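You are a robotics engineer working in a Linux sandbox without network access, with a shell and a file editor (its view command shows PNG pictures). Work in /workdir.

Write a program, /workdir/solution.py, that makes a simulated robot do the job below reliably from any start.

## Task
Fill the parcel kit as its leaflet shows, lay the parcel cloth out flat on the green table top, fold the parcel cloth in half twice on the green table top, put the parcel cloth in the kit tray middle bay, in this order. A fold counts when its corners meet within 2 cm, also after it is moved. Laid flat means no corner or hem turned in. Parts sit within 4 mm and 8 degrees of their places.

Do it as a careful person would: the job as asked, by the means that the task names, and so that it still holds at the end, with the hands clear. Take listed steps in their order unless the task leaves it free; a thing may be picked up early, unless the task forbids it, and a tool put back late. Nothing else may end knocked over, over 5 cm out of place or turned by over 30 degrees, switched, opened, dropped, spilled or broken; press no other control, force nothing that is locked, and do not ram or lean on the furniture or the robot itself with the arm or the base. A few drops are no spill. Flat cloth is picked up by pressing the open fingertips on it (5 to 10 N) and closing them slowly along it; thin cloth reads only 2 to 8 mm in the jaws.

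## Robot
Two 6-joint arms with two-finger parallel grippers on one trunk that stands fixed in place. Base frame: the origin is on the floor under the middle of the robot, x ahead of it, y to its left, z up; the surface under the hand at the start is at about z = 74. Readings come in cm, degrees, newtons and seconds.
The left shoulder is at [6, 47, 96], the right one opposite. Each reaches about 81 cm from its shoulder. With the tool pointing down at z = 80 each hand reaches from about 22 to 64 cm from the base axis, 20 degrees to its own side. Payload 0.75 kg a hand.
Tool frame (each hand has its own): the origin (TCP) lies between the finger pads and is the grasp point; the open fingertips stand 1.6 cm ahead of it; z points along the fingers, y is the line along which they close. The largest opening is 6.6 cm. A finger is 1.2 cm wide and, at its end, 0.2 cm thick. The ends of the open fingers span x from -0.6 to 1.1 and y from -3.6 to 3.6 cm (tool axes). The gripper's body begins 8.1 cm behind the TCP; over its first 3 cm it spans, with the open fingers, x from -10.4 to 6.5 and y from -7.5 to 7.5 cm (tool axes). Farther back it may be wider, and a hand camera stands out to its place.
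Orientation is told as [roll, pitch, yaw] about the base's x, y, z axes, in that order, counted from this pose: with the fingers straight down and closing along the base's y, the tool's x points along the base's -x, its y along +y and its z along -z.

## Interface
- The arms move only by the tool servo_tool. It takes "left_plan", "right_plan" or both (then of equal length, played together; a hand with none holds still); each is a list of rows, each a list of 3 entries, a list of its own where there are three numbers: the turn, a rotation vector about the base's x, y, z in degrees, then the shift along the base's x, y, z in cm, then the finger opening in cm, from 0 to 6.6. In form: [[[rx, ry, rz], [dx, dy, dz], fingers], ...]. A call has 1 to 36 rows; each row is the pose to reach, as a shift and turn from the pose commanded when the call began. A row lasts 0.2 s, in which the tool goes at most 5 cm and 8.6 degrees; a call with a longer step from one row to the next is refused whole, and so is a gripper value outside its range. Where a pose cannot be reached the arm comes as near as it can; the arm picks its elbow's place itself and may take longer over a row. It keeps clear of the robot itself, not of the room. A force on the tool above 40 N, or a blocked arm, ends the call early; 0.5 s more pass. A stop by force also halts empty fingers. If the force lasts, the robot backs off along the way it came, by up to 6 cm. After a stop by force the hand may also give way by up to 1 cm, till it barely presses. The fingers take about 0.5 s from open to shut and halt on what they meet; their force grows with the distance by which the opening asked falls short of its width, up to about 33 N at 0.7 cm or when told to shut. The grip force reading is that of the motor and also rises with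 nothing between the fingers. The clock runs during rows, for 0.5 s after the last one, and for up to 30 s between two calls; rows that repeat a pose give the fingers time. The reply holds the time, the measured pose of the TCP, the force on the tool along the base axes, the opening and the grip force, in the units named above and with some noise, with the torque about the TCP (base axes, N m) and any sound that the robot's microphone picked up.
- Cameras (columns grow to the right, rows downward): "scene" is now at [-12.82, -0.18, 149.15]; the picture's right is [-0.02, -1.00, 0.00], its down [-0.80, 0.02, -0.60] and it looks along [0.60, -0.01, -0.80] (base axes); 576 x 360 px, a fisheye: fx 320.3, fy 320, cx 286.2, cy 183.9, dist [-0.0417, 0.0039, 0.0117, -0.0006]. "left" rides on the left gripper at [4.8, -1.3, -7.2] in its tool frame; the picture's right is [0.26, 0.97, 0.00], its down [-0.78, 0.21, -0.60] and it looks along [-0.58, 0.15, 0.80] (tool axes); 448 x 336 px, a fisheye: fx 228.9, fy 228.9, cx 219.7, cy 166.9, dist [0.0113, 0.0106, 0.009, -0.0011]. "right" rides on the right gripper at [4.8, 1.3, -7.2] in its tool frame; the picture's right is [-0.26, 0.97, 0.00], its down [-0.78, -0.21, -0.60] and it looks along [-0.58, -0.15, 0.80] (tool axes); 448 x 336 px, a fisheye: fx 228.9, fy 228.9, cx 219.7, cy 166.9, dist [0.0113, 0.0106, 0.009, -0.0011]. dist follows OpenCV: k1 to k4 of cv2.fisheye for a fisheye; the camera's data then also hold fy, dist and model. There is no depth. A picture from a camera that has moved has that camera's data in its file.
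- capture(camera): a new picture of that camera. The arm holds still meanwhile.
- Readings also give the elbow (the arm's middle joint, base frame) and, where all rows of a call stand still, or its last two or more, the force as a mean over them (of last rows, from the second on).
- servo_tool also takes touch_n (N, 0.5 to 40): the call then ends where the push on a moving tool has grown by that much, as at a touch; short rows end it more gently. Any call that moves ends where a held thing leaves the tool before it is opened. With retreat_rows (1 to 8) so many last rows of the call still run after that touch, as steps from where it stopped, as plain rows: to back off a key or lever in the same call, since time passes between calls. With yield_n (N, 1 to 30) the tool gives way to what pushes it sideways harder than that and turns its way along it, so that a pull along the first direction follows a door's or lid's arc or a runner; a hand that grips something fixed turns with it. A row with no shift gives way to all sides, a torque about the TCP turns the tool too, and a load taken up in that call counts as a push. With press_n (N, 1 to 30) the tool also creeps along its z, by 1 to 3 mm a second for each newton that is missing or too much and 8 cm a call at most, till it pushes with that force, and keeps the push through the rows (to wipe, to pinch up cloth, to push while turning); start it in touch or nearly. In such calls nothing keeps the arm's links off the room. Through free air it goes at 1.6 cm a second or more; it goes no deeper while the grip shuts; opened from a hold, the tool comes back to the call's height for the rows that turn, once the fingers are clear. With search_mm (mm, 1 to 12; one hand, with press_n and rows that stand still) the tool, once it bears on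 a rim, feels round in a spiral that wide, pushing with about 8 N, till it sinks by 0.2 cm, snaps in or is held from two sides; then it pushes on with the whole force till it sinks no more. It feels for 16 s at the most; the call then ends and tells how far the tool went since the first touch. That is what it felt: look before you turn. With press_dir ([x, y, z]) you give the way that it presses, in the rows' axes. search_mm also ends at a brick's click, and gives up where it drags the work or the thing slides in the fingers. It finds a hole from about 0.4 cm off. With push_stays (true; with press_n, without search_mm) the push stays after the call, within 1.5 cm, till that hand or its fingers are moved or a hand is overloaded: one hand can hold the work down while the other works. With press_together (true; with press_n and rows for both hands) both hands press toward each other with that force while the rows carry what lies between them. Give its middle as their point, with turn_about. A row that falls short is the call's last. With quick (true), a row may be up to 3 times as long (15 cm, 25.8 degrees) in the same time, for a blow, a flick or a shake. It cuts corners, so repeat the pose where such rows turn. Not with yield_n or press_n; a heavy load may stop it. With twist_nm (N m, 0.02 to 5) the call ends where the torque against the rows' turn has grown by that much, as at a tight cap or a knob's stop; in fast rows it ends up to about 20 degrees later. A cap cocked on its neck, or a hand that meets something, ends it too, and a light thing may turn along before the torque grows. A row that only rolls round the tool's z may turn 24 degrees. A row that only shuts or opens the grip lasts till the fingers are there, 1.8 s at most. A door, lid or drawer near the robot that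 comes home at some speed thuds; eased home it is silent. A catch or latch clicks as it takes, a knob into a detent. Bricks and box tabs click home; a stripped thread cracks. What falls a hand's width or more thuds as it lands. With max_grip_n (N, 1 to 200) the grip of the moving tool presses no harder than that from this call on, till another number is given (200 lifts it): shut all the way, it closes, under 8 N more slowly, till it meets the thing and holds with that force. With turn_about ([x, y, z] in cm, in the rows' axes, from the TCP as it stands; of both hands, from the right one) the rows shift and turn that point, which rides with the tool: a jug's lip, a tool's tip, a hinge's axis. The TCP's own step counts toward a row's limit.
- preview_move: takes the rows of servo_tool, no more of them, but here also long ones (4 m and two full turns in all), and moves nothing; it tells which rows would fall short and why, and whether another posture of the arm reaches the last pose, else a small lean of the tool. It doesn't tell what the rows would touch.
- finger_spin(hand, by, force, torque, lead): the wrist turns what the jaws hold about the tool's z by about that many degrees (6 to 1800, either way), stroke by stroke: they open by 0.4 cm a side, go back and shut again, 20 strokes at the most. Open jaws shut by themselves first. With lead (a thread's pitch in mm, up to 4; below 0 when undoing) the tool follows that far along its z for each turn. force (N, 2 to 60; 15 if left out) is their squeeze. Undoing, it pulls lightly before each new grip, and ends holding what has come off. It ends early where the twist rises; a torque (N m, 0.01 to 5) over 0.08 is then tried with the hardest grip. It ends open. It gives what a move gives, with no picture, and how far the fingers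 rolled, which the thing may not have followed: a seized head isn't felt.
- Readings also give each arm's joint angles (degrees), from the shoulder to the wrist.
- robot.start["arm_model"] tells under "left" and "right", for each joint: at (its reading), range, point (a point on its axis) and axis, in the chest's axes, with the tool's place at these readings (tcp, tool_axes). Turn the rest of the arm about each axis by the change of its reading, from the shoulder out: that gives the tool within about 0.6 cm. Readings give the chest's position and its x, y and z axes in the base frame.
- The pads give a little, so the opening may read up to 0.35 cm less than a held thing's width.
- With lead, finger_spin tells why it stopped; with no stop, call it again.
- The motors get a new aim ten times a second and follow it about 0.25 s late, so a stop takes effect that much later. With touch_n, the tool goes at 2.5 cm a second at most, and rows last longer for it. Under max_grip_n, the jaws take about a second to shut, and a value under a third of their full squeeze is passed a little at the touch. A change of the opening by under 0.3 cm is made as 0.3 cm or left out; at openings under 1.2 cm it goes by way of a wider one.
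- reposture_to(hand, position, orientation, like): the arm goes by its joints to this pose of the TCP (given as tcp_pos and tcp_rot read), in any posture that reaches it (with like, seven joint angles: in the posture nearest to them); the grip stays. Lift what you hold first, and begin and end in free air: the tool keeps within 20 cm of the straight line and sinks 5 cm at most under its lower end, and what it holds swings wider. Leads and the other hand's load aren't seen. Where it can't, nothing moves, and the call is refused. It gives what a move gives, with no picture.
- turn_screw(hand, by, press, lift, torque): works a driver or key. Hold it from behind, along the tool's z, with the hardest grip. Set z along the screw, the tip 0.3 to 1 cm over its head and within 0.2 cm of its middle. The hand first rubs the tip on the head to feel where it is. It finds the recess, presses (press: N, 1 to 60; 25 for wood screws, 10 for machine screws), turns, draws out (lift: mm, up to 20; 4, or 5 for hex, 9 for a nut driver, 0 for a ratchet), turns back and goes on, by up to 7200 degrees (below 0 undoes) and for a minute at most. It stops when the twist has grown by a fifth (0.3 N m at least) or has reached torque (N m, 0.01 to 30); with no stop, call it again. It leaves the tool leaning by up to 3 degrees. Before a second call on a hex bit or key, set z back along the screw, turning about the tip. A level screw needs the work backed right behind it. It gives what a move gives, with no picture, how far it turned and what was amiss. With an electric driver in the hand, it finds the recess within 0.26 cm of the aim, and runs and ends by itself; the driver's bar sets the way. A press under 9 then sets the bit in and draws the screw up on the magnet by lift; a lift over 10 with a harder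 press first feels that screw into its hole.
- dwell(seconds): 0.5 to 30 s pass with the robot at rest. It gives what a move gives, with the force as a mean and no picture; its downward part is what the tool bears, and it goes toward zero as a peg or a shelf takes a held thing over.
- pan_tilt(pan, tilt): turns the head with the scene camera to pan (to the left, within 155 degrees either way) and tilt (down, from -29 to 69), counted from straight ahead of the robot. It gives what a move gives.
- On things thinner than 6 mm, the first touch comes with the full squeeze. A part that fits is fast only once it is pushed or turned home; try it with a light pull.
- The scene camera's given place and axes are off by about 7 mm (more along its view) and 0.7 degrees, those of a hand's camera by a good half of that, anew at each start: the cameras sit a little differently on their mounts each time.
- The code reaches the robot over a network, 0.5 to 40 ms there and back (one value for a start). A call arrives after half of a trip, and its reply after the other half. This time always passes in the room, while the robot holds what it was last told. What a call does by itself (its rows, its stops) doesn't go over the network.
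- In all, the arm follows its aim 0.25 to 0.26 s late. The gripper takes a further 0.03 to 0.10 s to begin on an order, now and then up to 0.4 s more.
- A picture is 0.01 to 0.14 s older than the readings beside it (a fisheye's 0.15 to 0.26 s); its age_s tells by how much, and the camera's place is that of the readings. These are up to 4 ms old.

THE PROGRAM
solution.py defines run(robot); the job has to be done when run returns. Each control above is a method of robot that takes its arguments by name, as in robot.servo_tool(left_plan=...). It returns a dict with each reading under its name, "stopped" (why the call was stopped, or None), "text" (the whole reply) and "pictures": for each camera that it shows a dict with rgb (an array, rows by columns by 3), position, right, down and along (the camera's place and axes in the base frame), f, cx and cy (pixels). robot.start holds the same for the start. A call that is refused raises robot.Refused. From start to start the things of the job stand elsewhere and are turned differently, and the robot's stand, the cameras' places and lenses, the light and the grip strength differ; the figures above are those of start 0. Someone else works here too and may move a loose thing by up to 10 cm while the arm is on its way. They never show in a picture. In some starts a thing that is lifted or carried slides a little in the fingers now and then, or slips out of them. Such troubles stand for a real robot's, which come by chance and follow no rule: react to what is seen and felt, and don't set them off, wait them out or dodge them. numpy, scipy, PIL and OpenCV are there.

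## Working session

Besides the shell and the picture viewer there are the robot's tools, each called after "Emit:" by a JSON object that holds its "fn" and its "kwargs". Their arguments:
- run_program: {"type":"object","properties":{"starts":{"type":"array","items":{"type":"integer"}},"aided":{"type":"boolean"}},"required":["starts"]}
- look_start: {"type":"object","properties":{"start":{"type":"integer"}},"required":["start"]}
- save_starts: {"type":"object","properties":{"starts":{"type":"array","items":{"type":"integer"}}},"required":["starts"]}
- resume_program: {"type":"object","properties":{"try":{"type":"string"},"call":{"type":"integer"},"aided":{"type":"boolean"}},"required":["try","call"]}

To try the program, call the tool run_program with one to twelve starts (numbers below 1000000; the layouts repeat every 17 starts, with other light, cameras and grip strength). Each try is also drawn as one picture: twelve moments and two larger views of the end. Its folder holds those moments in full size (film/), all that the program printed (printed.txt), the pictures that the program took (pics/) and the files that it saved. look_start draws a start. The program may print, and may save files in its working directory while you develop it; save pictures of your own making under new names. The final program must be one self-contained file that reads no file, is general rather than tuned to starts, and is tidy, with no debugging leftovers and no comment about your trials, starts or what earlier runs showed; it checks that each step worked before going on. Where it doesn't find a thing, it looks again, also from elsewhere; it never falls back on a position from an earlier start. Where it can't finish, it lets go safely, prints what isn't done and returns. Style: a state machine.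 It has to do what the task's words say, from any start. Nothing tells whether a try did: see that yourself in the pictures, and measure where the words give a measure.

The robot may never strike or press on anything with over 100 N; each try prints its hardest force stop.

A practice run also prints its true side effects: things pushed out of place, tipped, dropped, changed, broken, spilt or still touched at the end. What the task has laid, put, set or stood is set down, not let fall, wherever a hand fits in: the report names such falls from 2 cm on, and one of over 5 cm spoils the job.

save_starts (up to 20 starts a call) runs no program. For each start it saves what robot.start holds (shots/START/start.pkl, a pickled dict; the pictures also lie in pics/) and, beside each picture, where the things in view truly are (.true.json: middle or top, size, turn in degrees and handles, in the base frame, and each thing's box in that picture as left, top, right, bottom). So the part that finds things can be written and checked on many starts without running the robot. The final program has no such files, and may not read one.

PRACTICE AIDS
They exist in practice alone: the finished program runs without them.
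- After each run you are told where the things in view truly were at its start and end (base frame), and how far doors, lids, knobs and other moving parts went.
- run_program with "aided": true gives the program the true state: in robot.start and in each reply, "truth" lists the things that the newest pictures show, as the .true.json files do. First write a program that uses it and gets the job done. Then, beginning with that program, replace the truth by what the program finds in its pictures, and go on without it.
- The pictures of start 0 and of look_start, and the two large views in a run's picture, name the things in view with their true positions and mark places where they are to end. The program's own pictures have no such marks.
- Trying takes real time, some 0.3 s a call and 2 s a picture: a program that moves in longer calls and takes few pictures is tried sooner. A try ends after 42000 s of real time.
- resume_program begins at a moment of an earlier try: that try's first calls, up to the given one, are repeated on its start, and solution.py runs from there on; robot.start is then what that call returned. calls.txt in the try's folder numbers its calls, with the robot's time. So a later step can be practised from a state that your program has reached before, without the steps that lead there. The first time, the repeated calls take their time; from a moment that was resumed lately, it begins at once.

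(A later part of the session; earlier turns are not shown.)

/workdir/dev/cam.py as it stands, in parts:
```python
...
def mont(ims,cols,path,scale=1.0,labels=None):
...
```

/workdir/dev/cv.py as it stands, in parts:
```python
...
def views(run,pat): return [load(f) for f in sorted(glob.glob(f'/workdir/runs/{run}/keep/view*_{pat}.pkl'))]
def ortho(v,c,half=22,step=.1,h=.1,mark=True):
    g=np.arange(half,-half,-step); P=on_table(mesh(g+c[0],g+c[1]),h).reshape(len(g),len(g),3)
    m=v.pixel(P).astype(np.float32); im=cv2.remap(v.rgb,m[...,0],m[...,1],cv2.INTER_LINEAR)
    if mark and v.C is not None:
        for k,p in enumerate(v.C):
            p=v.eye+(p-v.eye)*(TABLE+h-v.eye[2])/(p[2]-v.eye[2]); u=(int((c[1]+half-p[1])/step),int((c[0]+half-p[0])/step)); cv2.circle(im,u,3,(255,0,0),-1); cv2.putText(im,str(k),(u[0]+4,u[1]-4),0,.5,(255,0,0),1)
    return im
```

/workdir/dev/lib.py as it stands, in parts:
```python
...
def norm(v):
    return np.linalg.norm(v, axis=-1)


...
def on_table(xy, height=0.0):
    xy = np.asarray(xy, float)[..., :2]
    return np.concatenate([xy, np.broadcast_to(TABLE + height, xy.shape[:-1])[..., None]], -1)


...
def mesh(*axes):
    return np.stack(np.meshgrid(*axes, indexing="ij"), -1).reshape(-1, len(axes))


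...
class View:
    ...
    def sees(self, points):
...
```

```bash
cd /workdir && cat dev/e2.py; cat dev/e4.py; cat dev/cv.py dev/fake.py dev/t14.py dev/m.py dev/t15.py
```

```text
# cloth physics experiment (aided): quick clearing, then lay, fold, fold, stow by the true corners
import os,glob,json,pickle
SEED=int(os.getcwd().split('start')[-1].split('_')[0]) if 'start' in os.getcwd() else 0
ORDER=[0,1,2,3,5,6,8,13,15,4,10,16]
IDX=ORDER.index(SEED) if SEED in ORDER else 0
V=dict(rel=IDX%2,f1=IDX%5,f2=IDX%3,st=IDX//2%2)
def tc(): return next((t for t in dbg.STATE['truth'] if t['name']=='parcel cloth'),None)
def corners(job): return apply(job.bias,np.array(tc()['own_corners']))
def shot(job,name,*arms):
    rig=job.rig
    for a in arms or (None,):
        v=rig.picture(a); snap(name+'_'+(a.name if a else 'scene'),v.rgb)
        keep('view%04d_%s'%(dbg.STATE['n'],name),dict(rgb=v.rgb,lens=v.lens,frame=v.frame,hidden=v.hidden,reference=v.reference,arm=a and a.name,truth=dbg.STATE['truth'],tcps=[b.tcp for b in rig.arms],bias=job.bias,tray=job.finder.tray.T,leaflet=job.finder.leaflet.T))
    if tc():
        C=corners(job); d=lambda i,j:norm(C[i]-C[j])
        log('SHOT',name,C.round(1).tolist(),'open',tc()['lies_open'],'top',tc()['top_z'],'d01 %.1f d32 %.1f d03 %.1f d12 %.1f'%(d(0,1),d(3,2),d(0,3),d(1,2)),'w',rig.left.width,rig.right.width,'tips',*[apply(a.tcp,PAD).round(1) for a in arms])
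def look(job,name,mid=None):
    rig=job.rig; L,R=rig.arms
    mid=corners(job).mean(0) if mid is None else mid
    for a in rig.arms: a.grip=OPEN
    g={a:rig.viewpoint(a,on_table(mid[:2]+(0,s*5)),33,range(-s*90-30,-s*90+31,15),(-25,-35,-15,-45)) for a,s in ((L,1),(R,-1))}
    g={a:T for a,T in g.items() if T is not None}
    if len(g)==2 and apart(L.balls(g[L],OPEN),R.balls(g[R],OPEN))<3: g.pop(L)
    rig.go_all(g); shot(job,name,*g); shot(job,name)
def clear(job):
    rig,f,kit=job.rig,job.finder,job.kit; L,R=rig.arms
    th=json.load(open(f'/workdir/shots/{SEED%17}/pics/000_scene.true.json'))['things']
    A,B=[],[]
    for t in f.parts:
        c=[x['centre'] for x in th if t.T is not None and x['name']==t.shape.name and norm(np.array(x['centre'])-t.middle)<2.2]
        if c: A.append(c[0][:2]);B.append(t.middle[:2])
    A,B=np.array(A),np.array(B); a,b=A-A.mean(0),B-B.mean(0)
    Rz=turn(2,np.degrees(np.arctan2((a[:,0]*b[:,1]-a[:,1]*b[:,0]).sum(),(a*b).sum())))
    job.bias=pose(np.r_[B.mean(0)-Rz[:2,:2]@A.mean(0),0],Rz); log('bias',job.bias,len(A),np.abs(apply(job.bias,on_table(A))[:,:2]-B).max())
    job.yc=yc=8
    todo=[t for t in [f.black,f.pink]+f.parts if t.T is not None and t.middle[0]<61 and abs(t.middle[1]-yc)<(42 if isinstance(t.shape,Block) else 32)]
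    dump={L:pose((25,84,92),tool(60)),R:pose((25,-92,92),tool(-60))}
    for _ in range(14):
        if not todo: break
        jobs={}
        for arm in (L,R):
            for t in sorted(todo,key=lambda t:norm(t.middle-arm.shoulder)):
                w=kit.picks(arm,t) if all(t is not o for o,_ in jobs.values()) else None
                if w and all(apart(arm.balls(w[0][1],OPEN),o.balls(T,OPEN))>6 for o,(_,T) in jobs.items()): jobs[arm]=(t,w[0][1]); break
        if not jobs: break
        try:
            for a,(t,T) in jobs.items(): a.grip=wide(t.shape); todo.remove(t)
            rig.go_all({a:backed(T,6) for a,(t,T) in jobs.items()})
            rig.glide({a:[T] for a,(t,T) in jobs.items()},2.5); rig.fingers({a:0 for a in jobs})
            log('clear',[(t.shape.name,a.width) for a,(t,T) in jobs.items()])
            for a,(t,T) in jobs.items(): t.T=None
            rig.glide({a:[shifted(T,17*Z)] for a,(t,T) in jobs.items()},4)
            rig.go_all({a:dump[a] for a in jobs}); rig.fingers({a:OPEN for a in jobs})
        except Retry as e:
            log('RETRY',e); rig.fingers({a:OPEN for a in rig.arms}); [rig.rise(a) for a in rig.arms]
    rig.park(L,R); shot(job,'heap'); f.find_heap()
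    for t in dbg.STATE['truth']:
        if 'leaflet' in t['name']:
            T=job.bias@pose(on_table(t['centre']),turn(2,t['yaw']+90))@pose((-9.65,0,0)); log('leaflet',f.leaflet.T,'true',T); f.leaflet.T=T
    f.front=f.tray.T[0,3]-17
    return 'spread'
def do(job,grabs,name):
    h=job.hands
    for k in range(6):
        cost,plan=h.plan(grabs)
        if plan or name!='f1': break
        g=grabs[job.rig.left]; g.point=g.point-.5*X; g.stops=g.stops+.5*X*np.linspace(-1,1,6)[:,None]; log('inward')
    log('plan',name,cost,plan and [list(p.values()) for p in (plan[0],plan[-1])])
    if not plan: raise Retry('no plan for '+name)
    h.hover(grabs,plan[0]); shot(job,name+'-above',*grabs)
    for k in range(2):
        try: h.pinch(plan[0]); break
        except Retry as e:
            log('RETRY',e); shot(job,name+'-missed',*grabs)
            if k: raise
            h.rig.fingers({a:g.opening+.7 for a,g in grabs.items()})
    shot(job,name+'-pinched',*grabs)
    return plan
def spread(job):
    rig,f=job.rig,job.finder; L,R=rig.arms; h=job.hands=Hands(rig,f.cloth); yc=job.yc
    look(job,'heap'); C=corners(job); mid=apply(job.bias,tc()['centre'])
    i,j=(0,3) if C[[0,3],0].sum()<C[[1,2],0].sum() else (1,2)
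    if C[i,1]<C[j,1]: i,j=j,i
    near=max(f.front+.6,18.8)+1.6; board=apply(f.leaflet.T,[[0,-21,0],[0,0,0]])[:,0].min()
    room=board-near-28.4; near+=np.clip((room-2.5)/2,0,2.5); drag=np.clip(board-near-28.4,1.5,5); log('room',room,near,drag)
    grabs={}
    for a,k,s in ((L,i,1),(R,j,-1)):
        d=unit((mid-C[k])*(1,1,0)); spin=wrap(-45*s-heading(d)); P=C[k]+2.3*d
        stops=[on_table(P+(0,3*s,0),9),np.array([39,yc+11*s,106.5]),*trailing(on_table((near,yc+18.3*s),.7),X,28.4,drag)]
        grabs[a]=Grab(P,heading(d)+90,4.0,stops,spin*np.r_[.3,np.ones(8)],30)
    if not h.plan(grabs)[1] and not getattr(job,'fetched',0):
        job.fetched=1; g=grabs[L]; E=np.array([37,7,75.])
        plan=do(job,{R:Grab(g.point,g.closing,4.0,[g.point+5*Z,E+5*Z,E],0,30)},'fetch'); h.carry(plan[1:]); h.release([R]); return 'spread'
    plan=do(job,grabs,'lay'); h.carry(plan[1:3],2.5); f.cloth.T=None; shot(job,'hang')
    for half in np.r_[12.5,14,15.5,np.arange(16.8,21,.6)]:
        g={a:shifted(plan[2][a],(half-11)*s*Y) for a,s in ((L,1),(R,-1))}; h.carry([g],1.0)
        lag=(g[L]-g[R]-L.tcp+R.tcp)[1,3]
        if lag>.6: break
    log('span',2*half-lag,lag); half-=lag/2+.1; shot(job,'taut')
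    h.carry([{a:shifted(p[a],(half-18.3)*s*Y) for a,s in ((L,1),(R,-1))} for p in plan[3:]])
    shot(job,'laid',L,R)
    if V['rel']: h.press({a:shifted(a.tcp,(TABLE+.1-lowest_tip(a.tcp))*Z) for a in (L,R)},3)
    h.release((L,R),4.0 if V['rel'] else 3.0); shot(job,'free',L,R)
    look(job,'flat')
    return 'fold1'
def fold1(job):
    rig=job.rig; L,R=rig.arms; h=job.hands; shot(job,'before1'); C=corners(job); m=V['f1']
    far=(1,2) if C[[0,3],0].sum()<C[[1,2],0].sum() else (0,3); i,j=far if C[far[0],1]>C[far[1],1] else far[::-1]
    grabs={}
    for a,k,o,s in ((L,i,j,1),(R,j,i,-1)):
        partner=k^1; u=unit((C[partner]-C[k])*(1,1,0)); v=unit((C[o]-C[k])*(1,1,0))
        iu,iv,closing,opening,spin=V.get('p1') or ((1.6,1.6,45,4,0),(1.6,1.6,45,4,90),(1.8,1.4,0,2.6,0),(.9,1.4,0,3,0),(1.3,1.8,90,2.6,0))[m]
        P=on_table(C[k]+iu*u+iv*v); E=on_table(C[partner]-V.get('e1',2.0)*u+iv*v,V.get('h1',.8))
        grabs[a]=Grab(P,heading(u)-s*closing,opening,arching(P,E),s*spin*np.array([0,.3,.6,.9,1,1]),12)
    plan=do(job,grabs,'f1'); h.carry(plan[1:4]); shot(job,'f1-mid'); h.carry(plan[4:]); shot(job,'f1-over',L,R)
    h.release((L,R)); shot(job,'f1-free',L,R); look(job,'folded1',np.array([C[:,0].min()+9,C[:,1].mean(),74]))
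    job.far=C[:,0].min()+15
    return 'fold2'
def fold2(job):
    rig=job.rig; L,R=rig.arms; h=job.hands; shot(job,'before2'); C=corners(job); m=V['f2']
    left=C[C[:,1]>C[:,1].mean()].mean(0); right=C[C[:,1]<C[:,1].mean()].mean(0)
    u=unit((right-left)*(1,1,0)); v=np.cross(Z,u); grabs={}
    for a,iu,iv,closing,opening,spin in V.get('p2') or ([(0,2.0,7.5,0,3,0)],[(0,1.0,7.5,0,3.4,0)],[(0,3.0,7.5,0,5,0)])[m]:
        P=on_table(left+iu*u+iv*v); E=on_table(right-V.get('e2',2.0)*u+iv*v,V.get('h2',1.0))
        grabs[rig.arms[a]]=Grab(P,heading(u)+closing,opening,arching(P,E),spin*np.array([0,.3,.6,.9,1,1]),12 if closing==0 else 45)
    plan=do(job,grabs,'f2'); h.carry(plan[1:4]); shot(job,'f2-mid'); h.carry(plan[4:6]); shot(job,'f2-late'); h.carry(plan[6:]); shot(job,'f2-over',*grabs)
    h.release(list(grabs)); shot(job,'f2-free',*grabs); job.frame=(right,u,v); look(job,'folded2',right-10*u+7.5*v)
    return 'stow'
def stow(job):
    rig,f=job.rig,job.finder; L,R=rig.arms; h=job.hands; right,u,v=job.frame; shot(job,'before3')
    iu,opening=V.get('p3') or ((2.4,3.6),(1.2,3.6))[V['st']]
    P=on_table(right-(19.6-iu)*u+7.5*v); T=f.tray.T; length=18.0
    end=apply(T,(-9.2,0,TRAY.FLOOR+1.0)); way=trailing(end,T[:3,0],length,1.5); spin=wrap(heading(T[:,0])-heading(u))
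    up=on_table(P+12*u,length+3); high=TABLE+length+12
    stops=[on_table(P+2*u,5),up,up*(1,1,0)+high*Z,way[0]*(1,1,0)+high*Z,*way]
    plan=do(job,{R:Grab(P,heading(u),opening,stops,spin*np.r_[0,0,.3,np.ones(8)],15)},'st')
    h.carry(plan[1:4]); shot(job,'st-hang'); h.carry(plan[4:6]); shot(job,'st-bay'); h.carry(plan[6:]); shot(job,'st-over',R)
    h.release([R]); shot(job,'st-free',R); rig.go(R,shifted(R.tcp,12*Z+8*X)); shot(job,'stowed',R); rig.park(L,R); shot(job,'stowed')
    return 'done'
Job.STATES.update(clear=clear,spread=spread,fold1=fold1,fold2=fold2,stow=stow,recover=lambda job:'done')
def run(robot):
    again=dbg.resumed(robot,globals())
    if again:
        q=json.load(open('/workdir/dev/queue.json')); V.update(q.pop(0)); json.dump(q,open('/workdir/dev/queue.json','w')); log('V',V)
        if V.get('stop'): Job.STATES[V['stop']]=lambda job:'done'
        return again[0].run(again[1])
    log('V',V); job=Job(robot); job.wake()
    old=[l for l in open(f'/workdir/runs/009_start{SEED}/log.txt') if 'STATE take' in l] if os.path.exists(f'/workdir/runs/009_start{SEED}') else []
    if old:
        n,t=dbg.STATE['n'],dbg.STATE['t']; saved,_=dbg.restore(f'/workdir/runs/009_start{SEED}/keep/ck%04d.pkl'%int(old[0].split()[5]),robot,globals()); dbg.STATE.update(n=n,t=t)
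        for a,b in zip(saved.rig.arms,job.rig.arms): a.q,a.command,a.leads,a.width=b.q,b.command,b.leads,b.width; a.distrust()
        job=saved
    else: job.calibrate(); job.survey()
    job.PATIENCE=99; job.run('clear')
# cloth physics experiment (aided): quick clearing, then lay, fold, fold, stow by the true corners
import os,glob,json,pickle
SEED=int(os.getcwd().split('start')[-1].split('_')[0]) if 'start' in os.getcwd() else 0
ORDER=[0,1,2,3,5,6,8,13,15,4,10,16]
IDX=ORDER.index(SEED) if SEED in ORDER else 0
V=dict(rel=IDX%2,f1=IDX%5,f2=IDX%3,st=IDX//2%2)
def tc(): return next((t for t in dbg.STATE['truth'] if t['name']=='parcel cloth'),None)
def corners(job): return apply(job.bias,np.array(tc()['own_corners']))
def shot(job,name,*arms):
    rig=job.rig
    for a in arms or (None,):
        v=rig.picture(a); snap(name+'_'+(a.name if a else 'scene'),v.rgb)
        keep('view%04d_%s'%(dbg.STATE['n'],name),dict(rgb=v.rgb,lens=v.lens,frame=v.frame,hidden=v.hidden,reference=v.reference,arm=a and a.name,truth=dbg.STATE['truth'],tcps=[b.tcp for b in rig.arms],bias=job.bias,tray=job.finder.tray.T,leaflet=job.finder.leaflet.T))
    if tc():
        C=corners(job); d=lambda i,j:norm(C[i]-C[j])
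        log('SHOT',name,C.round(1).tolist(),'open',tc()['lies_open'],'top',tc()['top_z'],'d01 %.1f d32 %.1f d03 %.1f d12 %.1f'%(d(0,1),d(3,2),d(0,3),d(1,2)),'w',rig.left.width,rig.right.width,'tips',*[apply(a.tcp,PAD).round(1) for a in arms])
def look(job,name,mid=None):
    rig=job.rig; L,R=rig.arms
    mid=corners(job).mean(0) if mid is None else mid
    for a in rig.arms: a.grip=OPEN
    g={a:rig.viewpoint(a,on_table(mid[:2]+(0,s*5)),33,range(-s*90-30,-s*90+31,15),(-25,-35,-15,-45)) for a,s in ((L,1),(R,-1))}
    g={a:T for a,T in g.items() if T is not None}
    if len(g)==2 and apart(L.balls(g[L],OPEN),R.balls(g[R],OPEN))<3: g.pop(L)
    rig.go_all(g); shot(job,name,*g); shot(job,name)
def clear(job):
    rig,f,kit=job.rig,job.finder,job.kit; L,R=rig.arms
    th=json.load(open(f'/workdir/shots/{SEED%17}/pics/000_scene.true.json'))['things']
    A,B=[],[]
    for t in f.parts:
        c=[x['centre'] for x in th if t.T is not None and x['name']==t.shape.name and norm(np.array(x['centre'])-t.middle)<2.2]
        if c: A.append(c[0][:2]);B.append(t.middle[:2])
    A,B=np.array(A),np.array(B); a,b=A-A.mean(0),B-B.mean(0)
    Rz=turn(2,np.degrees(np.arctan2((a[:,0]*b[:,1]-a[:,1]*b[:,0]).sum(),(a*b).sum())))
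    job.bias=pose(np.r_[B.mean(0)-Rz[:2,:2]@A.mean(0),0],Rz); log('bias',job.bias,len(A),np.abs(apply(job.bias,on_table(A))[:,:2]-B).max())
    job.yc=yc=8
    todo=[t for t in [f.black,f.pink]+f.parts if t.T is not None and t.middle[0]<61 and abs(t.middle[1]-yc)<(42 if isinstance(t.shape,Block) else 32)]
    dump={L:pose((25,84,92),tool(60)),R:pose((25,-92,92),tool(-60))}
    for _ in range(14):
        if not todo: break
        jobs={}
        for arm in (L,R):
            for t in sorted(todo,key=lambda t:norm(t.middle-arm.shoulder)):
                w=kit.picks(arm,t) if all(t is not o for o,_ in jobs.values()) else None
                if w and all(apart(arm.balls(w[0][1],OPEN),o.balls(T,OPEN))>6 for o,(_,T) in jobs.items()): jobs[arm]=(t,w[0][1]); break
        if not jobs: break
        try:
            for a,(t,T) in jobs.items(): a.grip=wide(t.shape); todo.remove(t)
            rig.go_all({a:backed(T,6) for a,(t,T) in jobs.items()})
            rig.glide({a:[T] for a,(t,T) in jobs.items()},2.5); rig.fingers({a:0 for a in jobs})
            log('clear',[(t.shape.name,a.width) for a,(t,T) in jobs.items()])
            for a,(t,T) in jobs.items(): t.T=None
            rig.glide({a:[shifted(T,17*Z)] for a,(t,T) in jobs.items()},4)
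            rig.go_all({a:dump[a] for a in jobs}); rig.fingers({a:OPEN for a in jobs})
        except Retry as e:
            log('RETRY',e); rig.fingers({a:OPEN for a in rig.arms}); [rig.rise(a) for a in rig.arms]
    rig.park(L,R); shot(job,'heap'); f.find_heap()
    for t in dbg.STATE['truth']:
        if 'leaflet' in t['name']:
            T=job.bias@pose(on_table(t['centre']),turn(2,t['yaw']+90))@pose((-9.65,0,0)); log('leaflet',f.leaflet.T,'true',T); f.leaflet.T=T
    f.front=f.tray.T[0,3]-17
    return 'spread'
def do(job,grabs,name):
    h=job.hands
    cost,plan=h.plan(grabs)
    if not plan:
        for a,g in grabs.items(): log('plan?',a.name,[[round(c.min(),1) for _,c in co] for co in list(h.courses(a,g))[::3]])
    log('plan',name,cost,plan and [list(p.values()) for p in (plan[0],plan[-1])])
    if not plan: raise Retry('no plan for '+name)
    h.hover(grabs,plan[0]); shot(job,name+'-above',*grabs)
    for k in range(2):
        try: h.pinch(plan[0]); break
        except Retry as e:
            log('RETRY',e); shot(job,name+'-missed',*grabs)
            if k: raise
            h.rig.fingers({a:g.opening+.7 for a,g in grabs.items()})
    shot(job,name+'-pinched',*grabs)
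    return plan
def spread(job):
    rig,f=job.rig,job.finder; L,R=rig.arms; h=job.hands=Hands(rig,f.cloth); yc=job.yc
< truncated lines 234-241 >
...1,0)); spin=wrap(-45*s-heading(d)); P=C[k]+2.3*d
        stops=[on_table(P+(0,3*s,0),9),np.array([39,yc+11*s,106.5]),*trailing(on_table((near,yc+18.3*s),.7),X,28.4,drag)]
        grabs[a]=Grab(P,heading(d)+90,4.0,stops,spin*np.r_[.3,np.ones(8)],30)
    if not h.plan(grabs)[1] and not getattr(job,'fetched',0):
        job.fetched=1; g=grabs[L]; E=np.array([37,7,75.])
        plan=do(job,{R:Grab(g.point,g.closing,4.0,[g.point+5*Z,E+5*Z,E],0,30)},'fetch'); h.carry(plan[1:]); h.release([R]); return 'spread'
    plan=do(job,grabs,'lay'); h.carry(plan[1:3],2.5); f.cloth.T=None; shot(job,'hang')
    for half in np.r_[12.5,14,15.5,np.arange(16.8,21,.6)]:
        g={a:shifted(plan[2][a],(half-11)*s*Y) for a,s in ((L,1),(R,-1))}; h.carry([g],1.0)
        lag=(g[L]-g[R]-L.tcp+R.tcp)[1,3]
        if lag>.6: break
    log('span',2*half-lag,lag); half-=lag/2+.1; shot(job,'taut')
    h.carry([{a:shifted(p[a],(half-18.3)*s*Y) for a,s in ((L,1),(R,-1))} for p in plan[3:]])
    shot(job,'laid',L,R)
    if V['rel']: h.press({a:shifted(a.tcp,(TABLE+.1-lowest_tip(a.tcp))*Z) for a in (L,R)},3)
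    h.release((L,R),4.0 if V['rel'] else 3.0); shot(job,'free',L,R)
    look(job,'flat')
    return 'fold1'

def outline(job):
    """near-left, far-left, far-right, near-right"""
    C=apply(job.bias,np.array(tc()['corners'])); m=C.mean(0)
    return on_table(C[np.argsort([-(heading(c-m)%360+180)%360 for c in C])])
def report(job,name):
    C=corners(job); D=norm(C[:,None]-C)
    log('RESULT',name,'d01 %.1f d32 %.1f d03 %.1f d12 %.1f max %.1f'%(D[0,1],D[3,2],D[0,3],D[1,2],D.max()),'outline',outline(job)[:,:2].round(1).tolist(),'top',tc()['top_z'],'open',tc()['lies_open'])

import time
def shut(job,arms,o):
    rig=job.rig; w=o['open']
    if o.get('grip'): ws=[0.0]*3
    else: ws=np.r_[np.arange(w,1.2,-o.get('step',.55))[1:],0].tolist()
    for k in range(3):
        for a in arms: a.grip=0
        kw=dict(press_n=o['pn']) if o.get('pn') and not k else {}
        r=rig.call('servo_tool',max_grip_n=o.get('grip',200) if not k else 200,**{a.name+'_plan':[[[0,0,0],[0,0,0],x] for x in ws] for a in arms},**kw)
        if kw: [a.resync() for a in arms]
        if not r['stopped'] and (k or not o.get('grip')): break
        ws=[0.0]
def squeeze(job,poses,o,name):
    rig,h=job.rig,job.hands; C0=corners(job)
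    rig.glide({a:[shifted(T,.9*Z),T] for a,T in poses.items()},1.2,free=False); h.press(poses,o.get('F',7))
    z=[(a.tcp[2,3]-T[2,3],a.force[2],rotvec(T[:3,:3].T@a.tcp[:3,:3])[:2]) for a,T in poses.items()]
    shut(job,poses,o); w=[a.width for a in poses]
    for _ in range(2):
        if not rig.follow({a:rig.way(a,[shifted(T,2.0*Z)],1.0) for a,T in poses.items()},free=False): break
    shot(job,name,*poses); log('TRIAL',name,o,'z,F,tilt',z,'shut',w,'LIFTED',[a.width for a in poses],'moved',(corners(job)-C0).round(1).tolist(),time.ctime()[11:19])
    return [a.width for a in poses]
def flatten(job,poses,o):
    rig,h=job.rig,job.hands
    rig.glide({a:[T] for a,T in poses.items()},1.2,free=False); h.press(poses,4); rig.fingers({a:min(OPEN,o['open']+.2) for a in poses},step=1.5)
    rig.glide({a:[shifted(T,3*Z)] for a,T in poses.items()},2)
def stance(job,a,e,inward,o):
    """pose at edge point e"""
    best=[]
    for flip in (0,180):
        if o.get('across'):
            yaw=heading(inward)+90+flip; P=e+(o['open']/2-.8)*inward; R=tool(yaw,o.get('pitch',0)); R=rot(-o['across']*np.cross(Z,inward))@R
        else:
            yaw=heading(-inward)+flip; P=e+o.get('inset',1.3)*inward; R=tool(yaw,o.get('pitch',0)*(-1 if flip else 1))
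        T=pose(on_table(P)-R@PAD,R); T[2,3]+=TABLE-lowest_tip(T,o['open'])
        best.append((job.rig.effort(a,T[None],shifted(T,5*Z)[None],o['open'],[job.finder.cloth])[0]+flip/100,flip,T))
    c,_,T=min(best,key=lambda e:e[:2]); return T if np.isfinite(c) else None
def study(job):
    rig=job.rig; L,R=rig.arms; job.scores=[]
    for k,(where,o) in enumerate(V['trials']):
        A,B,C,D=outline(job); u=unit(B+C-A-D); v=unit(A+B-C-D)
        spots={L:((A+B)/2,-v),R:((C+D)/2,v)} if where==0 else {L:(A-where*v,u),R:(D+where*v,u)}
        poses={a:T for a,(e,i) in spots.items() if (T:=stance(job,a,e,i,o)) is not None}
        if len(poses)==2 and apart(*(a.balls(T,OPEN) for a,T in poses.items()))<2: poses.pop(L); rig.park(L)
        if not poses: log('no stance',k); continue
        try:
            for a in poses: a.grip=o['open']
            rig.go_all({a:shifted(T,3*Z) for a,T in poses.items()})
            w=squeeze(job,poses,o,'t%d'%k)
            if o.get('twice'):
                rig.fingers({a:o['open'] for a in poses}); w=squeeze(job,poses,o,'t%db'%k)
            job.scores.append((np.mean(w),k,o)); flatten(job,poses,o); shot(job,'t%d-after'%k,L)
        except Retry as e: log('RETRY',e); rig.fingers({a:OPEN for a in rig.arms}); [rig.rise(a) for a in rig.arms]
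    return 'fold2'
def do(job,grabs,name,o={},least=.08):
    h=job.hands; cost,plan=h.plan(grabs); log('plan',name,cost,plan and [list(p.values()) for p in (plan[0],plan[-1])])
    if not plan:
        for a,g in grabs.items(): log('plan?',a.name,[[round(c.min(),1) for _,c in co] for co in list(h.courses(a,g))[::3]])
        raise Retry('no plan for '+name)
    h.hover(grabs,plan[0]); shot(job,name+'-above',*grabs); o=dict(o,open=max(g.opening for g in grabs.values())); todo=dict(plan[0])
    for k in range(4):
        w=squeeze(job,todo,o,name+'-pinch%d'%k); todo={a:T for (a,T),x in zip(todo.items(),w) if x<(least if a is job.rig.right else .08)}
        if not todo or k==3: break
        flatten(job,todo,o) if k%2==0 else job.rig.fingers({a:o['open'] for a in todo})
    return plan
def lift_fold(job,name,ends,half,target,away,o):
    rig,h=job.rig,job.hands; opening=o.get('open',3.0); length=half-opening/2
    E=np.array(list(ends.values())); mid=E.mean(0); grabs={}; along=unit(E[0]-E[-1]); spin=wrap(heading(away)+90-heading(along),180)
    for a,e in ends.items():
        P=e+o.get('inset',1.4)*unit(mid-e); end=on_table(target+turn(2,spin)@(P-mid),o.get('h',.7))
        way=trailing(end,away,length,o.get('drag',2.5))
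        grabs[a]=Grab(P,heading(along)+90,opening,[on_table(P,.5*length),on_table(P,1.1*length),*way],spin*np.r_[0,0,np.ones(7)],3)
    plan=do(job,grabs,name,o,o.get('least',.08)); h.carry(plan[1:4],2); shot(job,name+'-hang'); h.carry(plan[4:],2); shot(job,name+'-over',*grabs)
    h.release(list(grabs),o.get('rel',2.0)); shot(job,name+'-free',*grabs); report(job,name)
def fold1(job):
    L,R=job.rig.arms; shot(job,'before1'); A,B,C,D=outline(job); o=V.get('o1',{})
    lift_fold(job,'f1',{L:(A+B)/2,R:(C+D)/2},14.5,on_table((o.get('x',44),o.get('y',5))),-X,o)
    return 'study' if V.get('trials') else 'fold2'
def fold2(job):
    L,R=job.rig.arms; shot(job,'before2'); A,B,C,D=outline(job); o=V.get('o2',{}); mid=(A+B+C+D)/4
    best=max([e for e in getattr(job,'scores',[]) if not e[2].get('across') and not e[2].get('pitch')] or [(0,0,{})],key=lambda e:e[:2])[2]
    lift_fold(job,'f2',{R:(A+D)/2,L:(B+C)/2},20.5,on_table((mid[0],-6)),Y,dict(best,**o))
    return 'stow'
def stow(job):
    rig,f=job.rig,job.finder; L,R=rig.arms; h=job.hands; rig.glide({a:[shifted(a.tcp,4*Z+s*8*Y+s*3*X)] for a,s in ((L,1),(R,-1))}); rig.park(L)
    for n,o in enumerate(V['stows']):
        name='st%d'%n; shot(job,'before3'); O=outline(job); T=f.tray.T
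        a=norm(O-corners(job).mean(0)).argmin(); nb=sorted([(a+1)%4,(a-1)%4],key=lambda k:norm(O[k]-O[a])); A,B,D,C=O[a],O[nb[0]],O[nb[1]],O[(a+2)%4]
        mid=O.mean(0); hold=o.get('hold','CD'); e=np.mean([dict(A=A,B=B,C=C,D=D)[k] for k in hold],0); u=unit(mid-e); opening=o.get('open',3.0)
        inset=o.get('inset',opening/2+.5); P=e+inset*u; length=2*norm(mid-e)-inset-opening/2
        if o.get('bay'):
            s=heading(A+B-C-D); spin=min((wrap(heading(T[:,0])+k-s) for k in (0,180)),key=lambda sp:-(turn(2,sp)@u)@(T[:3,0]+.3*Y)); centre=apply(T,(0,0,TRAY.FLOOR+1.0))
        else: spin=0; centre=on_table((35,-3),1.0)
        Rz=turn(2,spin); end=centre+Rz@(P-mid); way=trailing(end,Rz@u,length,o.get('drag',1.0))
        up=on_table(P+.5*length*u,length+3); high=TABLE+length+(12 if o.get('bay') else 5)
        stops=[on_table(P+1*u,5),up,up*(1,1,0)+high*Z,way[0]*(1,1,0)+high*Z,*way]
        log('stow',hold,P,spin,end,length)
        try: plan=do(job,{R:Grab(P,heading(u)+o.get('closing',0),opening,stops,spin*np.r_[0,0,.3,np.ones(8)],5)},name,o,o.get('least',.08))
        except Retry as e: log('RETRY',e); continue
        h.carry(plan[1:4],2); shot(job,name+'-hang'); h.carry(plan[4:6],2); h.carry(plan[6:],2); shot(job,name+'-over',R)
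        h.release([R],o.get('rel',2.0)); rig.go(R,rig.viewpoint(R,centre,26)); shot(job,name+'-done',R); report(job,name)
    return 'done'
Job.STATES.update(study=study)
Job.STATES.update(clear=clear,spread=spread,fold1=fold1,fold2=fold2,stow=stow,recover=lambda job:'done')
def pop():
    import fcntl
    with open('/workdir/dev/queue.json','r+') as f:
        fcntl.flock(f,fcntl.LOCK_EX); q=json.load(f); k=next(k for k,v in enumerate(q) if v.get('seed',SEED)==SEED); v=q.pop(k); f.seek(0); f.truncate(); json.dump(q,f)
    return v
def run(robot):
    import time
    again=dbg.resumed(robot,globals()); V.update(pop()); log('V',V,time.ctime(),os.getcwd())
    if V.get('stop'): Job.STATES[V['stop']]=lambda job:'done'
    again[0].PATIENCE=99; again[0].run(again[1]); log('END',time.ctime())
# helpers to look at kept cloth views offline
import sys,glob,pickle; sys.path.insert(0,'/workdir/dev')
import dbg; dbg.ECHO[0]=True
from lib import *
from cam import mont
def load(f):
    d=pickle.load(open(f,'rb')); v=View.__new__(View); v.__dict__.update(rgb=d['rgb'],lens=d['lens'],frame=d['frame'],hidden=d['hidden'],reference=d['reference'],maps=None,floor=0.0); v.d=d
    t=next((t for t in d['truth'] if t['name']=='parcel cloth'),None); v.C=apply(d['bias'],np.array(t['own_corners'])) if t else None; v.name=f.split('/')[-3][-9:]+' '+f.split('/')[-1][4:-4]; return v
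def views(run,pat): return [load(f) for f in sorted(glob.glob(f'/workdir/runs/{run}/keep/view*_{pat}.pkl'))]
def ortho(v,c,half=22,step=.1,h=.1,mark=True):
    g=np.arange(half,-half,-step); P=on_table(mesh(g+c[0],g+c[1]),h).reshape(len(g),len(g),3)
    m=v.pixel(P).astype(np.float32); im=cv2.remap(v.rgb,m[...,0],m[...,1],cv2.INTER_LINEAR)
    if mark and v.C is not None:
        for k,p in enumerate(v.C):
            p=v.eye+(p-v.eye)*(TABLE+h-v.eye[2])/(p[2]-v.eye[2]); u=(int((c[1]+half-p[1])/step),int((c[0]+half-p[0])/step)); cv2.circle(im,u,3,(255,0,0),-1); cv2.putText(im,str(k),(u[0]+4,u[1]-4),0,.5,(255,0,0),1)
    return im
# kinematic stand-in for the robot, to catch coding errors
import sys,pickle,json; sys.path.insert(0,'/workdir/dev')
import dbg; dbg.ECHO[0]=True
import numpy as np
def make(G,s):
    import t11
    for k in ('Rig','Finder','Kit','View','LEAFLET','Heap','Chart'): setattr(t11,k,G[k])
    rig,f,kit=t11.build(s); start=rig.robot.start
    truth=json.load(open(f'/workdir/shots/{s}/pics/000_scene.true.json'))['things']
    from scipy.spatial.transform import Rotation as Ro
    class Fake:
        class Refused(Exception): pass
        def __init__(s): s.start=start; s.T={a.name:a.park.copy() for a in rig.arms}; s.w={a.name:6.6 for a in rig.arms}; s.t=0
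        def reply(s,**k):
            r=dict(time=s.t,stopped=None,text='',truth=truth,**k)
            for n,T in s.T.items():
                r[n+'_tcp_pos']=T[:3,3].tolist(); r[n+'_tcp_rot']=Ro.from_matrix(T[:3,:3]@G['DOWN']).as_euler('xyz',True).tolist(); r[n+'_gripper_width']=max(s.w[n],.35); r[n+'_contact_force']=[0,0,0]
            return r
        def servo_tool(s,left_plan=None,right_plan=None,**o):
            for n,p in (('left',left_plan),('right',right_plan)):
                if p:
                    assert len(p)<=36
                    a=np.array([[0]*6]+[r[0]+r[1] for r in p]); d=np.diff(a,axis=0); assert G['norm'](d[:,3:]).max()<5.01 and G['norm'](d[:,:3]).max()<8.7
                    s.T[n]=G['pose'](s.T[n][:3,3]+p[-1][1],G['rot'](p[-1][0])@s.T[n][:3,:3]); s.w[n]=p[-1][2]
            s.t+=.5+.2*len(left_plan or right_plan); return s.reply()
        def capture(s,camera): return s.reply(pictures={camera:start['pictures'][camera]})
        def pan_tilt(s,**k): return s.reply()
        def dwell(s,**k): return s.reply()
    rig.robot=Fake()
    for a in rig.arms: a.command=a.park.copy(); a.trail[:]=0; a.learn=lambda m:None
    job=G['Job'].__new__(G['Job']); job.__init__(rig.robot); job.rig,job.finder,job.kit=rig,f,kit
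    while kit.slot:
        sl=kit.slot; t=next(t for t in rig.things if t.shape is not None and getattr(t.shape,'name','')==sl.shape.name and not t.placed); t.T,t.placed,sl.thing=sl.T,True,t
    return job
if __name__=='__main__':
    G={'__name__':'x'}; exec(compile(open('/workdir/solution.py').read(),'/workdir/solution.py','exec'),G)
    for s in eval(sys.argv[1]):
        job=make(G,s); print('==',s,job.STATES[sys.argv[2] if len(sys.argv)>2 else 'finish'](job))
import sys,time,json; sys.path.insert(0,'/workdir/dev')
import fake,dbg,numpy as np
G={'__name__':'x'}; exec(compile(open('/workdir/solution.py').read(),'/workdir/solution.py','exec'),G)
lg=G['log']; G['log']=lambda *a: lg(*a[:5]) if a[0] in ('RETRY','inward','plan','plan?','stow','no stance') else None
def R(x0,x1,y0,y1): return [[x0,y1,74],[x1,y1,74],[x1,y0,74],[x0,y0,74]]
job=fake.make(G,0); f=job.finder; job.bias=np.eye(4); job.yc=yc=8; job.hands=G['Hands'](job.rig,f.cloth); f.cloth.T=None
job.rig.call('dwell',seconds=1); c=G['tc'](); G['V'].update(json.load(open('/workdir/dev/queue.json'))[0])
for st,C,own in (('fold1',R(19,48,-13,28),0),('study',R(31.5,46.5,-16,25),0),('fold2',R(31.5,46.5,-16,25),0),('stow',R(28,42.5,-13,7.5),[28,7.5,74])):
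    c['corners']=C; c['own_corners']=[own]*4 if own else C; t=time.process_time()
    try: G[st](job)
    except G['Retry'] as e: print('FAILED',st,e)
    print('   ',st,'cpu %.1f'%(time.process_time()-t),dbg.STATE['t'])
# usage: m.py run cols scale pattern...   montage of dbg pictures
import sys,glob; sys.path.insert(0,'/workdir/dev')
from cam import *
run,cols,scale=sys.argv[1],int(sys.argv[2]),float(sys.argv[3])
fs=[f for p in sys.argv[4:] for f in sorted(glob.glob(f'/workdir/runs/{run}/{p}' if '/' in p else f'/workdir/runs/{run}/dbg/*{p}*'))]
mont([np.array(Image.open(f).convert('RGB')) for f in fs],cols,'/workdir/pics/a.png',scale,[f.split('/')[-3][-8:]+' '+f.split('/')[-1] for f in fs]);print(len(fs))
from cv import *
ims=[];lab=[]
for s in (1,2,5,6,8,10,13,16):
    vs=[v for v in views(f'010_start{s}','flat')]
    if not vs: continue
    c=np.array([35,6]); acc=0;w=0
    for v in vs:
        if not v.d['arm']: continue
        g=np.arange(27,-27,-.12); P=on_table(mesh(g+c[0],g+c[1]),.3).reshape(len(g),len(g),3)
        k=v.sees(P)*(1/norm(P-v.eye))**12; acc=acc+k[...,None]*ortho(v,c,27,.12,.3); w=w+k
    ims.append(np.uint8(acc/(w[...,None]+1e-40))); lab.append(v.name)
mont(ims,4,'/workdir/pics/a.png',1.05,lab)
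```

```bash
cd /workdir
cd dev && cat > t16.py <<'E'
from cv import *
import sys
pat=sys.argv[1]; ims=[];lab=[]
for s in (0,1,2,3,4,5,6,8,10,13,15,16):
    vs=[v for v in views(f'010_start{s}',pat) if v.d['arm']]
    if not vs: continue
    c=vs[0].C.mean(0); acc=0;w=0;H=int(sys.argv[2]);st=H/195
    for v in vs:
        g=np.arange(H,-H,-st); P=on_table(mesh(g+c[0],g+c[1]),.3).reshape(len(g),len(g),3)
        k=v.sees(P)*(1/norm(P-v.eye))**12; acc=acc+k[...,None]*ortho(v,c,H,st,.3); w=w+k
    ims.append(np.uint8(acc/(w[...,None]+1e-40))[:390,:390]); lab.append('%d (%.0f %.0f) n%d'%(s,c[0],c[1],len(vs)))
mont(ims,4,'/workdir/pics/a.png',1.0,lab)
E
python3 t16.py heap 22
```

```text
(no output)
```

View /workdir/pics/a.png

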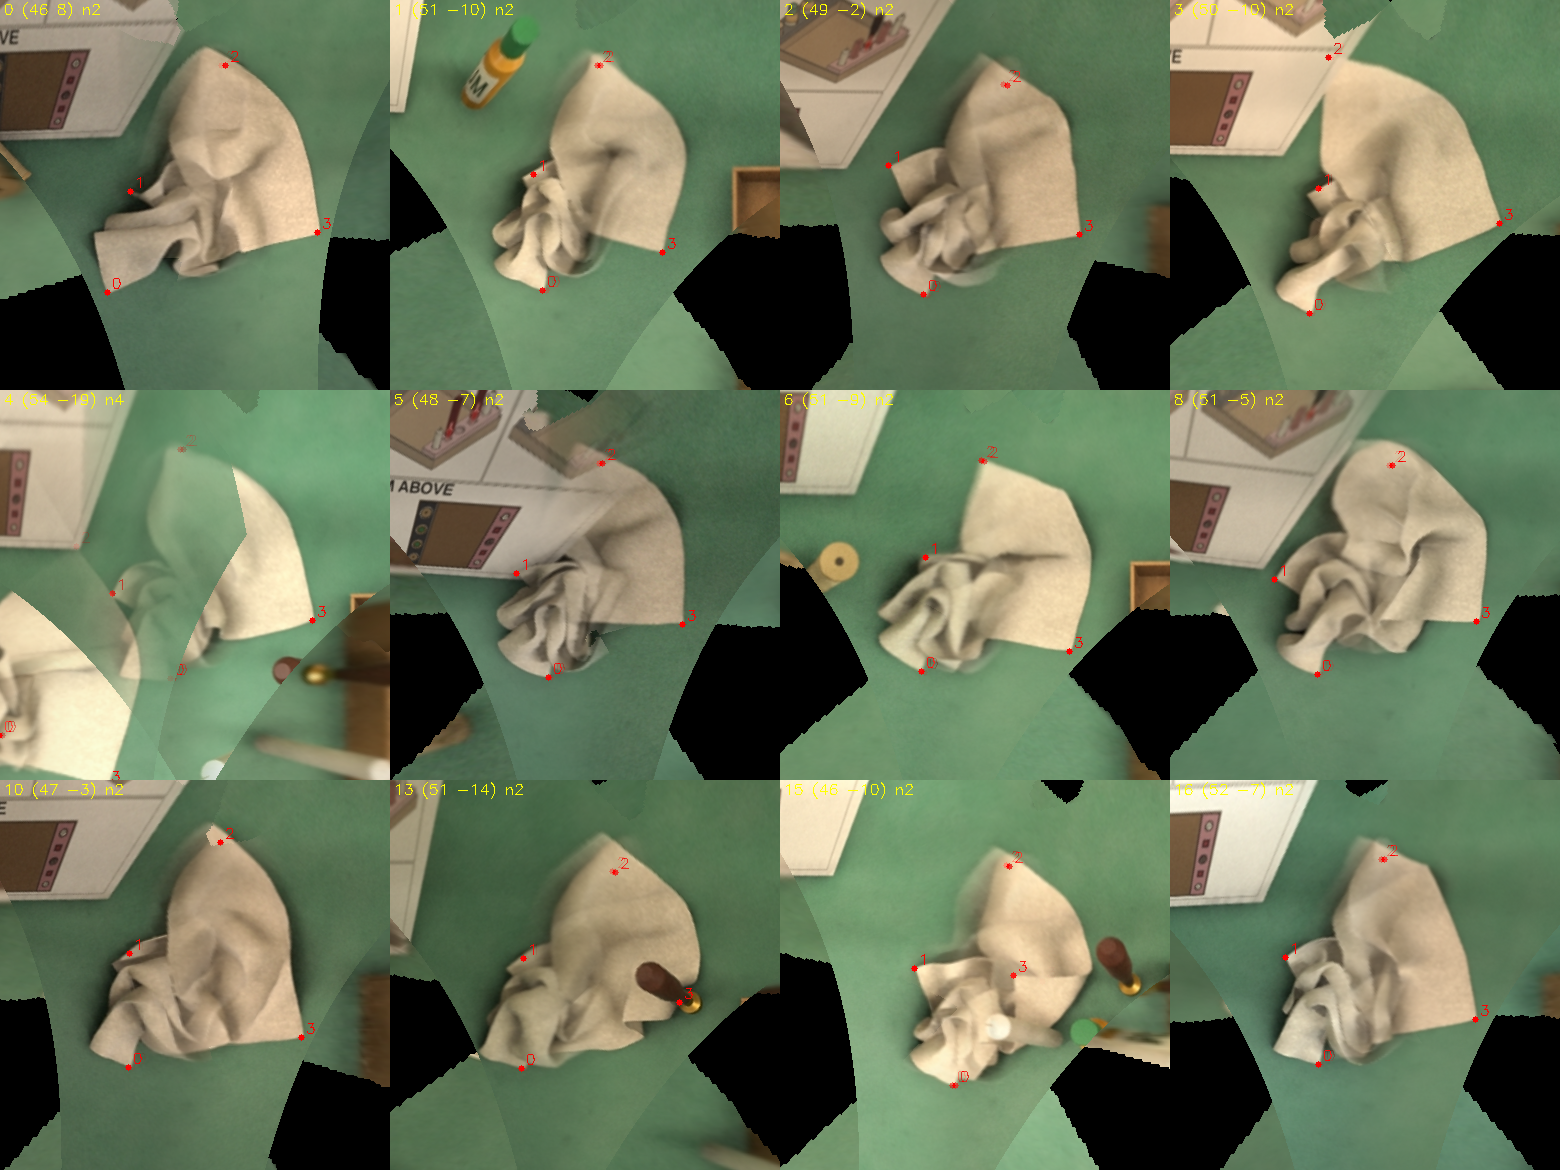

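```bash
cd /workdir/dev && python3 t16.py flat 28; for s in 0 1 2 3 4 5 6 8 10 13 15 16; do echo "== $s: $(grep -h -E ' span | room |RETRY' ../runs/010_start$s/log.txt | cut -c1-70 | head -5 | tr '\n' ';') $(grep -h 'SHOT flat' ../runs/010_start$s/log.txt | tail -1 | sed 's/.*open/open/' | cut -c1-24)"; done
```

```text
== 0: [46 140] room 3.95 21.12 3.23;[65 181] span 36.50 0.70;[86 217] RETRY a move was stopped: stopped in row 4 (left hand): the h;[117 271] RETRY a move was stopped: stopped in row 4 (left hand): the ; open 0.98 top 75.30 d01 
== 1: [49 144] room 6.05 27.21 4.27;[64 172] span 22.32 2.68;[79 194] RETRY no plan for f1; open 0.63 top 78.80 d01 
== 2: [60 181] room 3.83 21.07 3.17;[73 215] span 22.70 2.30;[95 251] RETRY a move was stopped: stopped in row 5 (left hand): the h;[127 293] RETRY a move was stopped: stopped in row 4 (left hand): the ;[136 309] RETRY a pinch caught no cloth; open 0.57 top 77.90 d01 
== 3: [58 178] room 5.08 21.69 3.79;[76 223] span 34.94 1.06;[101 260] RETRY a pinch caught no cloth;[132 308] RETRY a move was stopped: stopped in row 4 (left hand): the ; open 0.97 top 75.40 d01 
== 4: [81 212] room 7.25 26.97 4.88;[96 252] room 7.25 26.97 4.88;[105 281] RETRY a move was stopped: stopped in row 4 (right hand): the;[116 300] RETRY a move was stopped: stopped in row 15 (right hand): th; 
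== 5: [50 152] room -1.50 20.40 1.50;[61 181] RETRY a pinch caught no cloth;[74 199] span 19.53 5.47;[96 239] RETRY a move was stopped: stopped in row 4 (left hand): the h;[129 291] RETRY a pinch caught no cloth; open 0.44 top 79.80 d01 
== 6: [54 162] room 9.37 26.73 5.00;[68 192] span 22.62 2.38;[83 214] RETRY no plan for f1; open 0.65 top 78.30 d01 
== 8: [55 165] room 2.99 23.78 2.74;[76 201] span 37.18 1.22;[100 236] RETRY a pinch caught no cloth;[132 287] RETRY a move was stopped: stopped in row 4 (left hand): the ;[164 332] RETRY a pinch caught no cloth; open 0.89 top 76.00 d01 
== 10: [95 251] room 7.70 22.90 5.00;[106 280] RETRY a pinch caught no cloth;[125 309] span 36.27 0.93;[149 351] RETRY a pinch caught no cloth;[182 404] RETRY a pinch caught no cloth; open 0.74 top 76.60 d01 
== 13: [52 160] room 4.83 21.57 3.67;[66 189] span 18.93 6.07;[92 232] RETRY a pinch caught no cloth;[147 311] RETRY a pinch caught no cloth;[156 325] RETRY a pinch caught no cloth; open 0.64 top 77.10 d01 
== 15: [46 138] room 9.70 22.90 5.00;[62 174] span 25.55 2.45;[87 213] RETRY a pinch caught no cloth;[120 261] RETRY a pinch caught no cloth;[151 309] RETRY a pinch caught no cloth; open 0.51 top 78.20 d01 
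== 16: [87 225] room 8.23 26.87 5.00;[98 265] RETRY a pinch caught no cloth;[111 288] span 18.72 6.28;[126 306] RETRY no plan for f1; open 0.53 top 78.70 d01 
```

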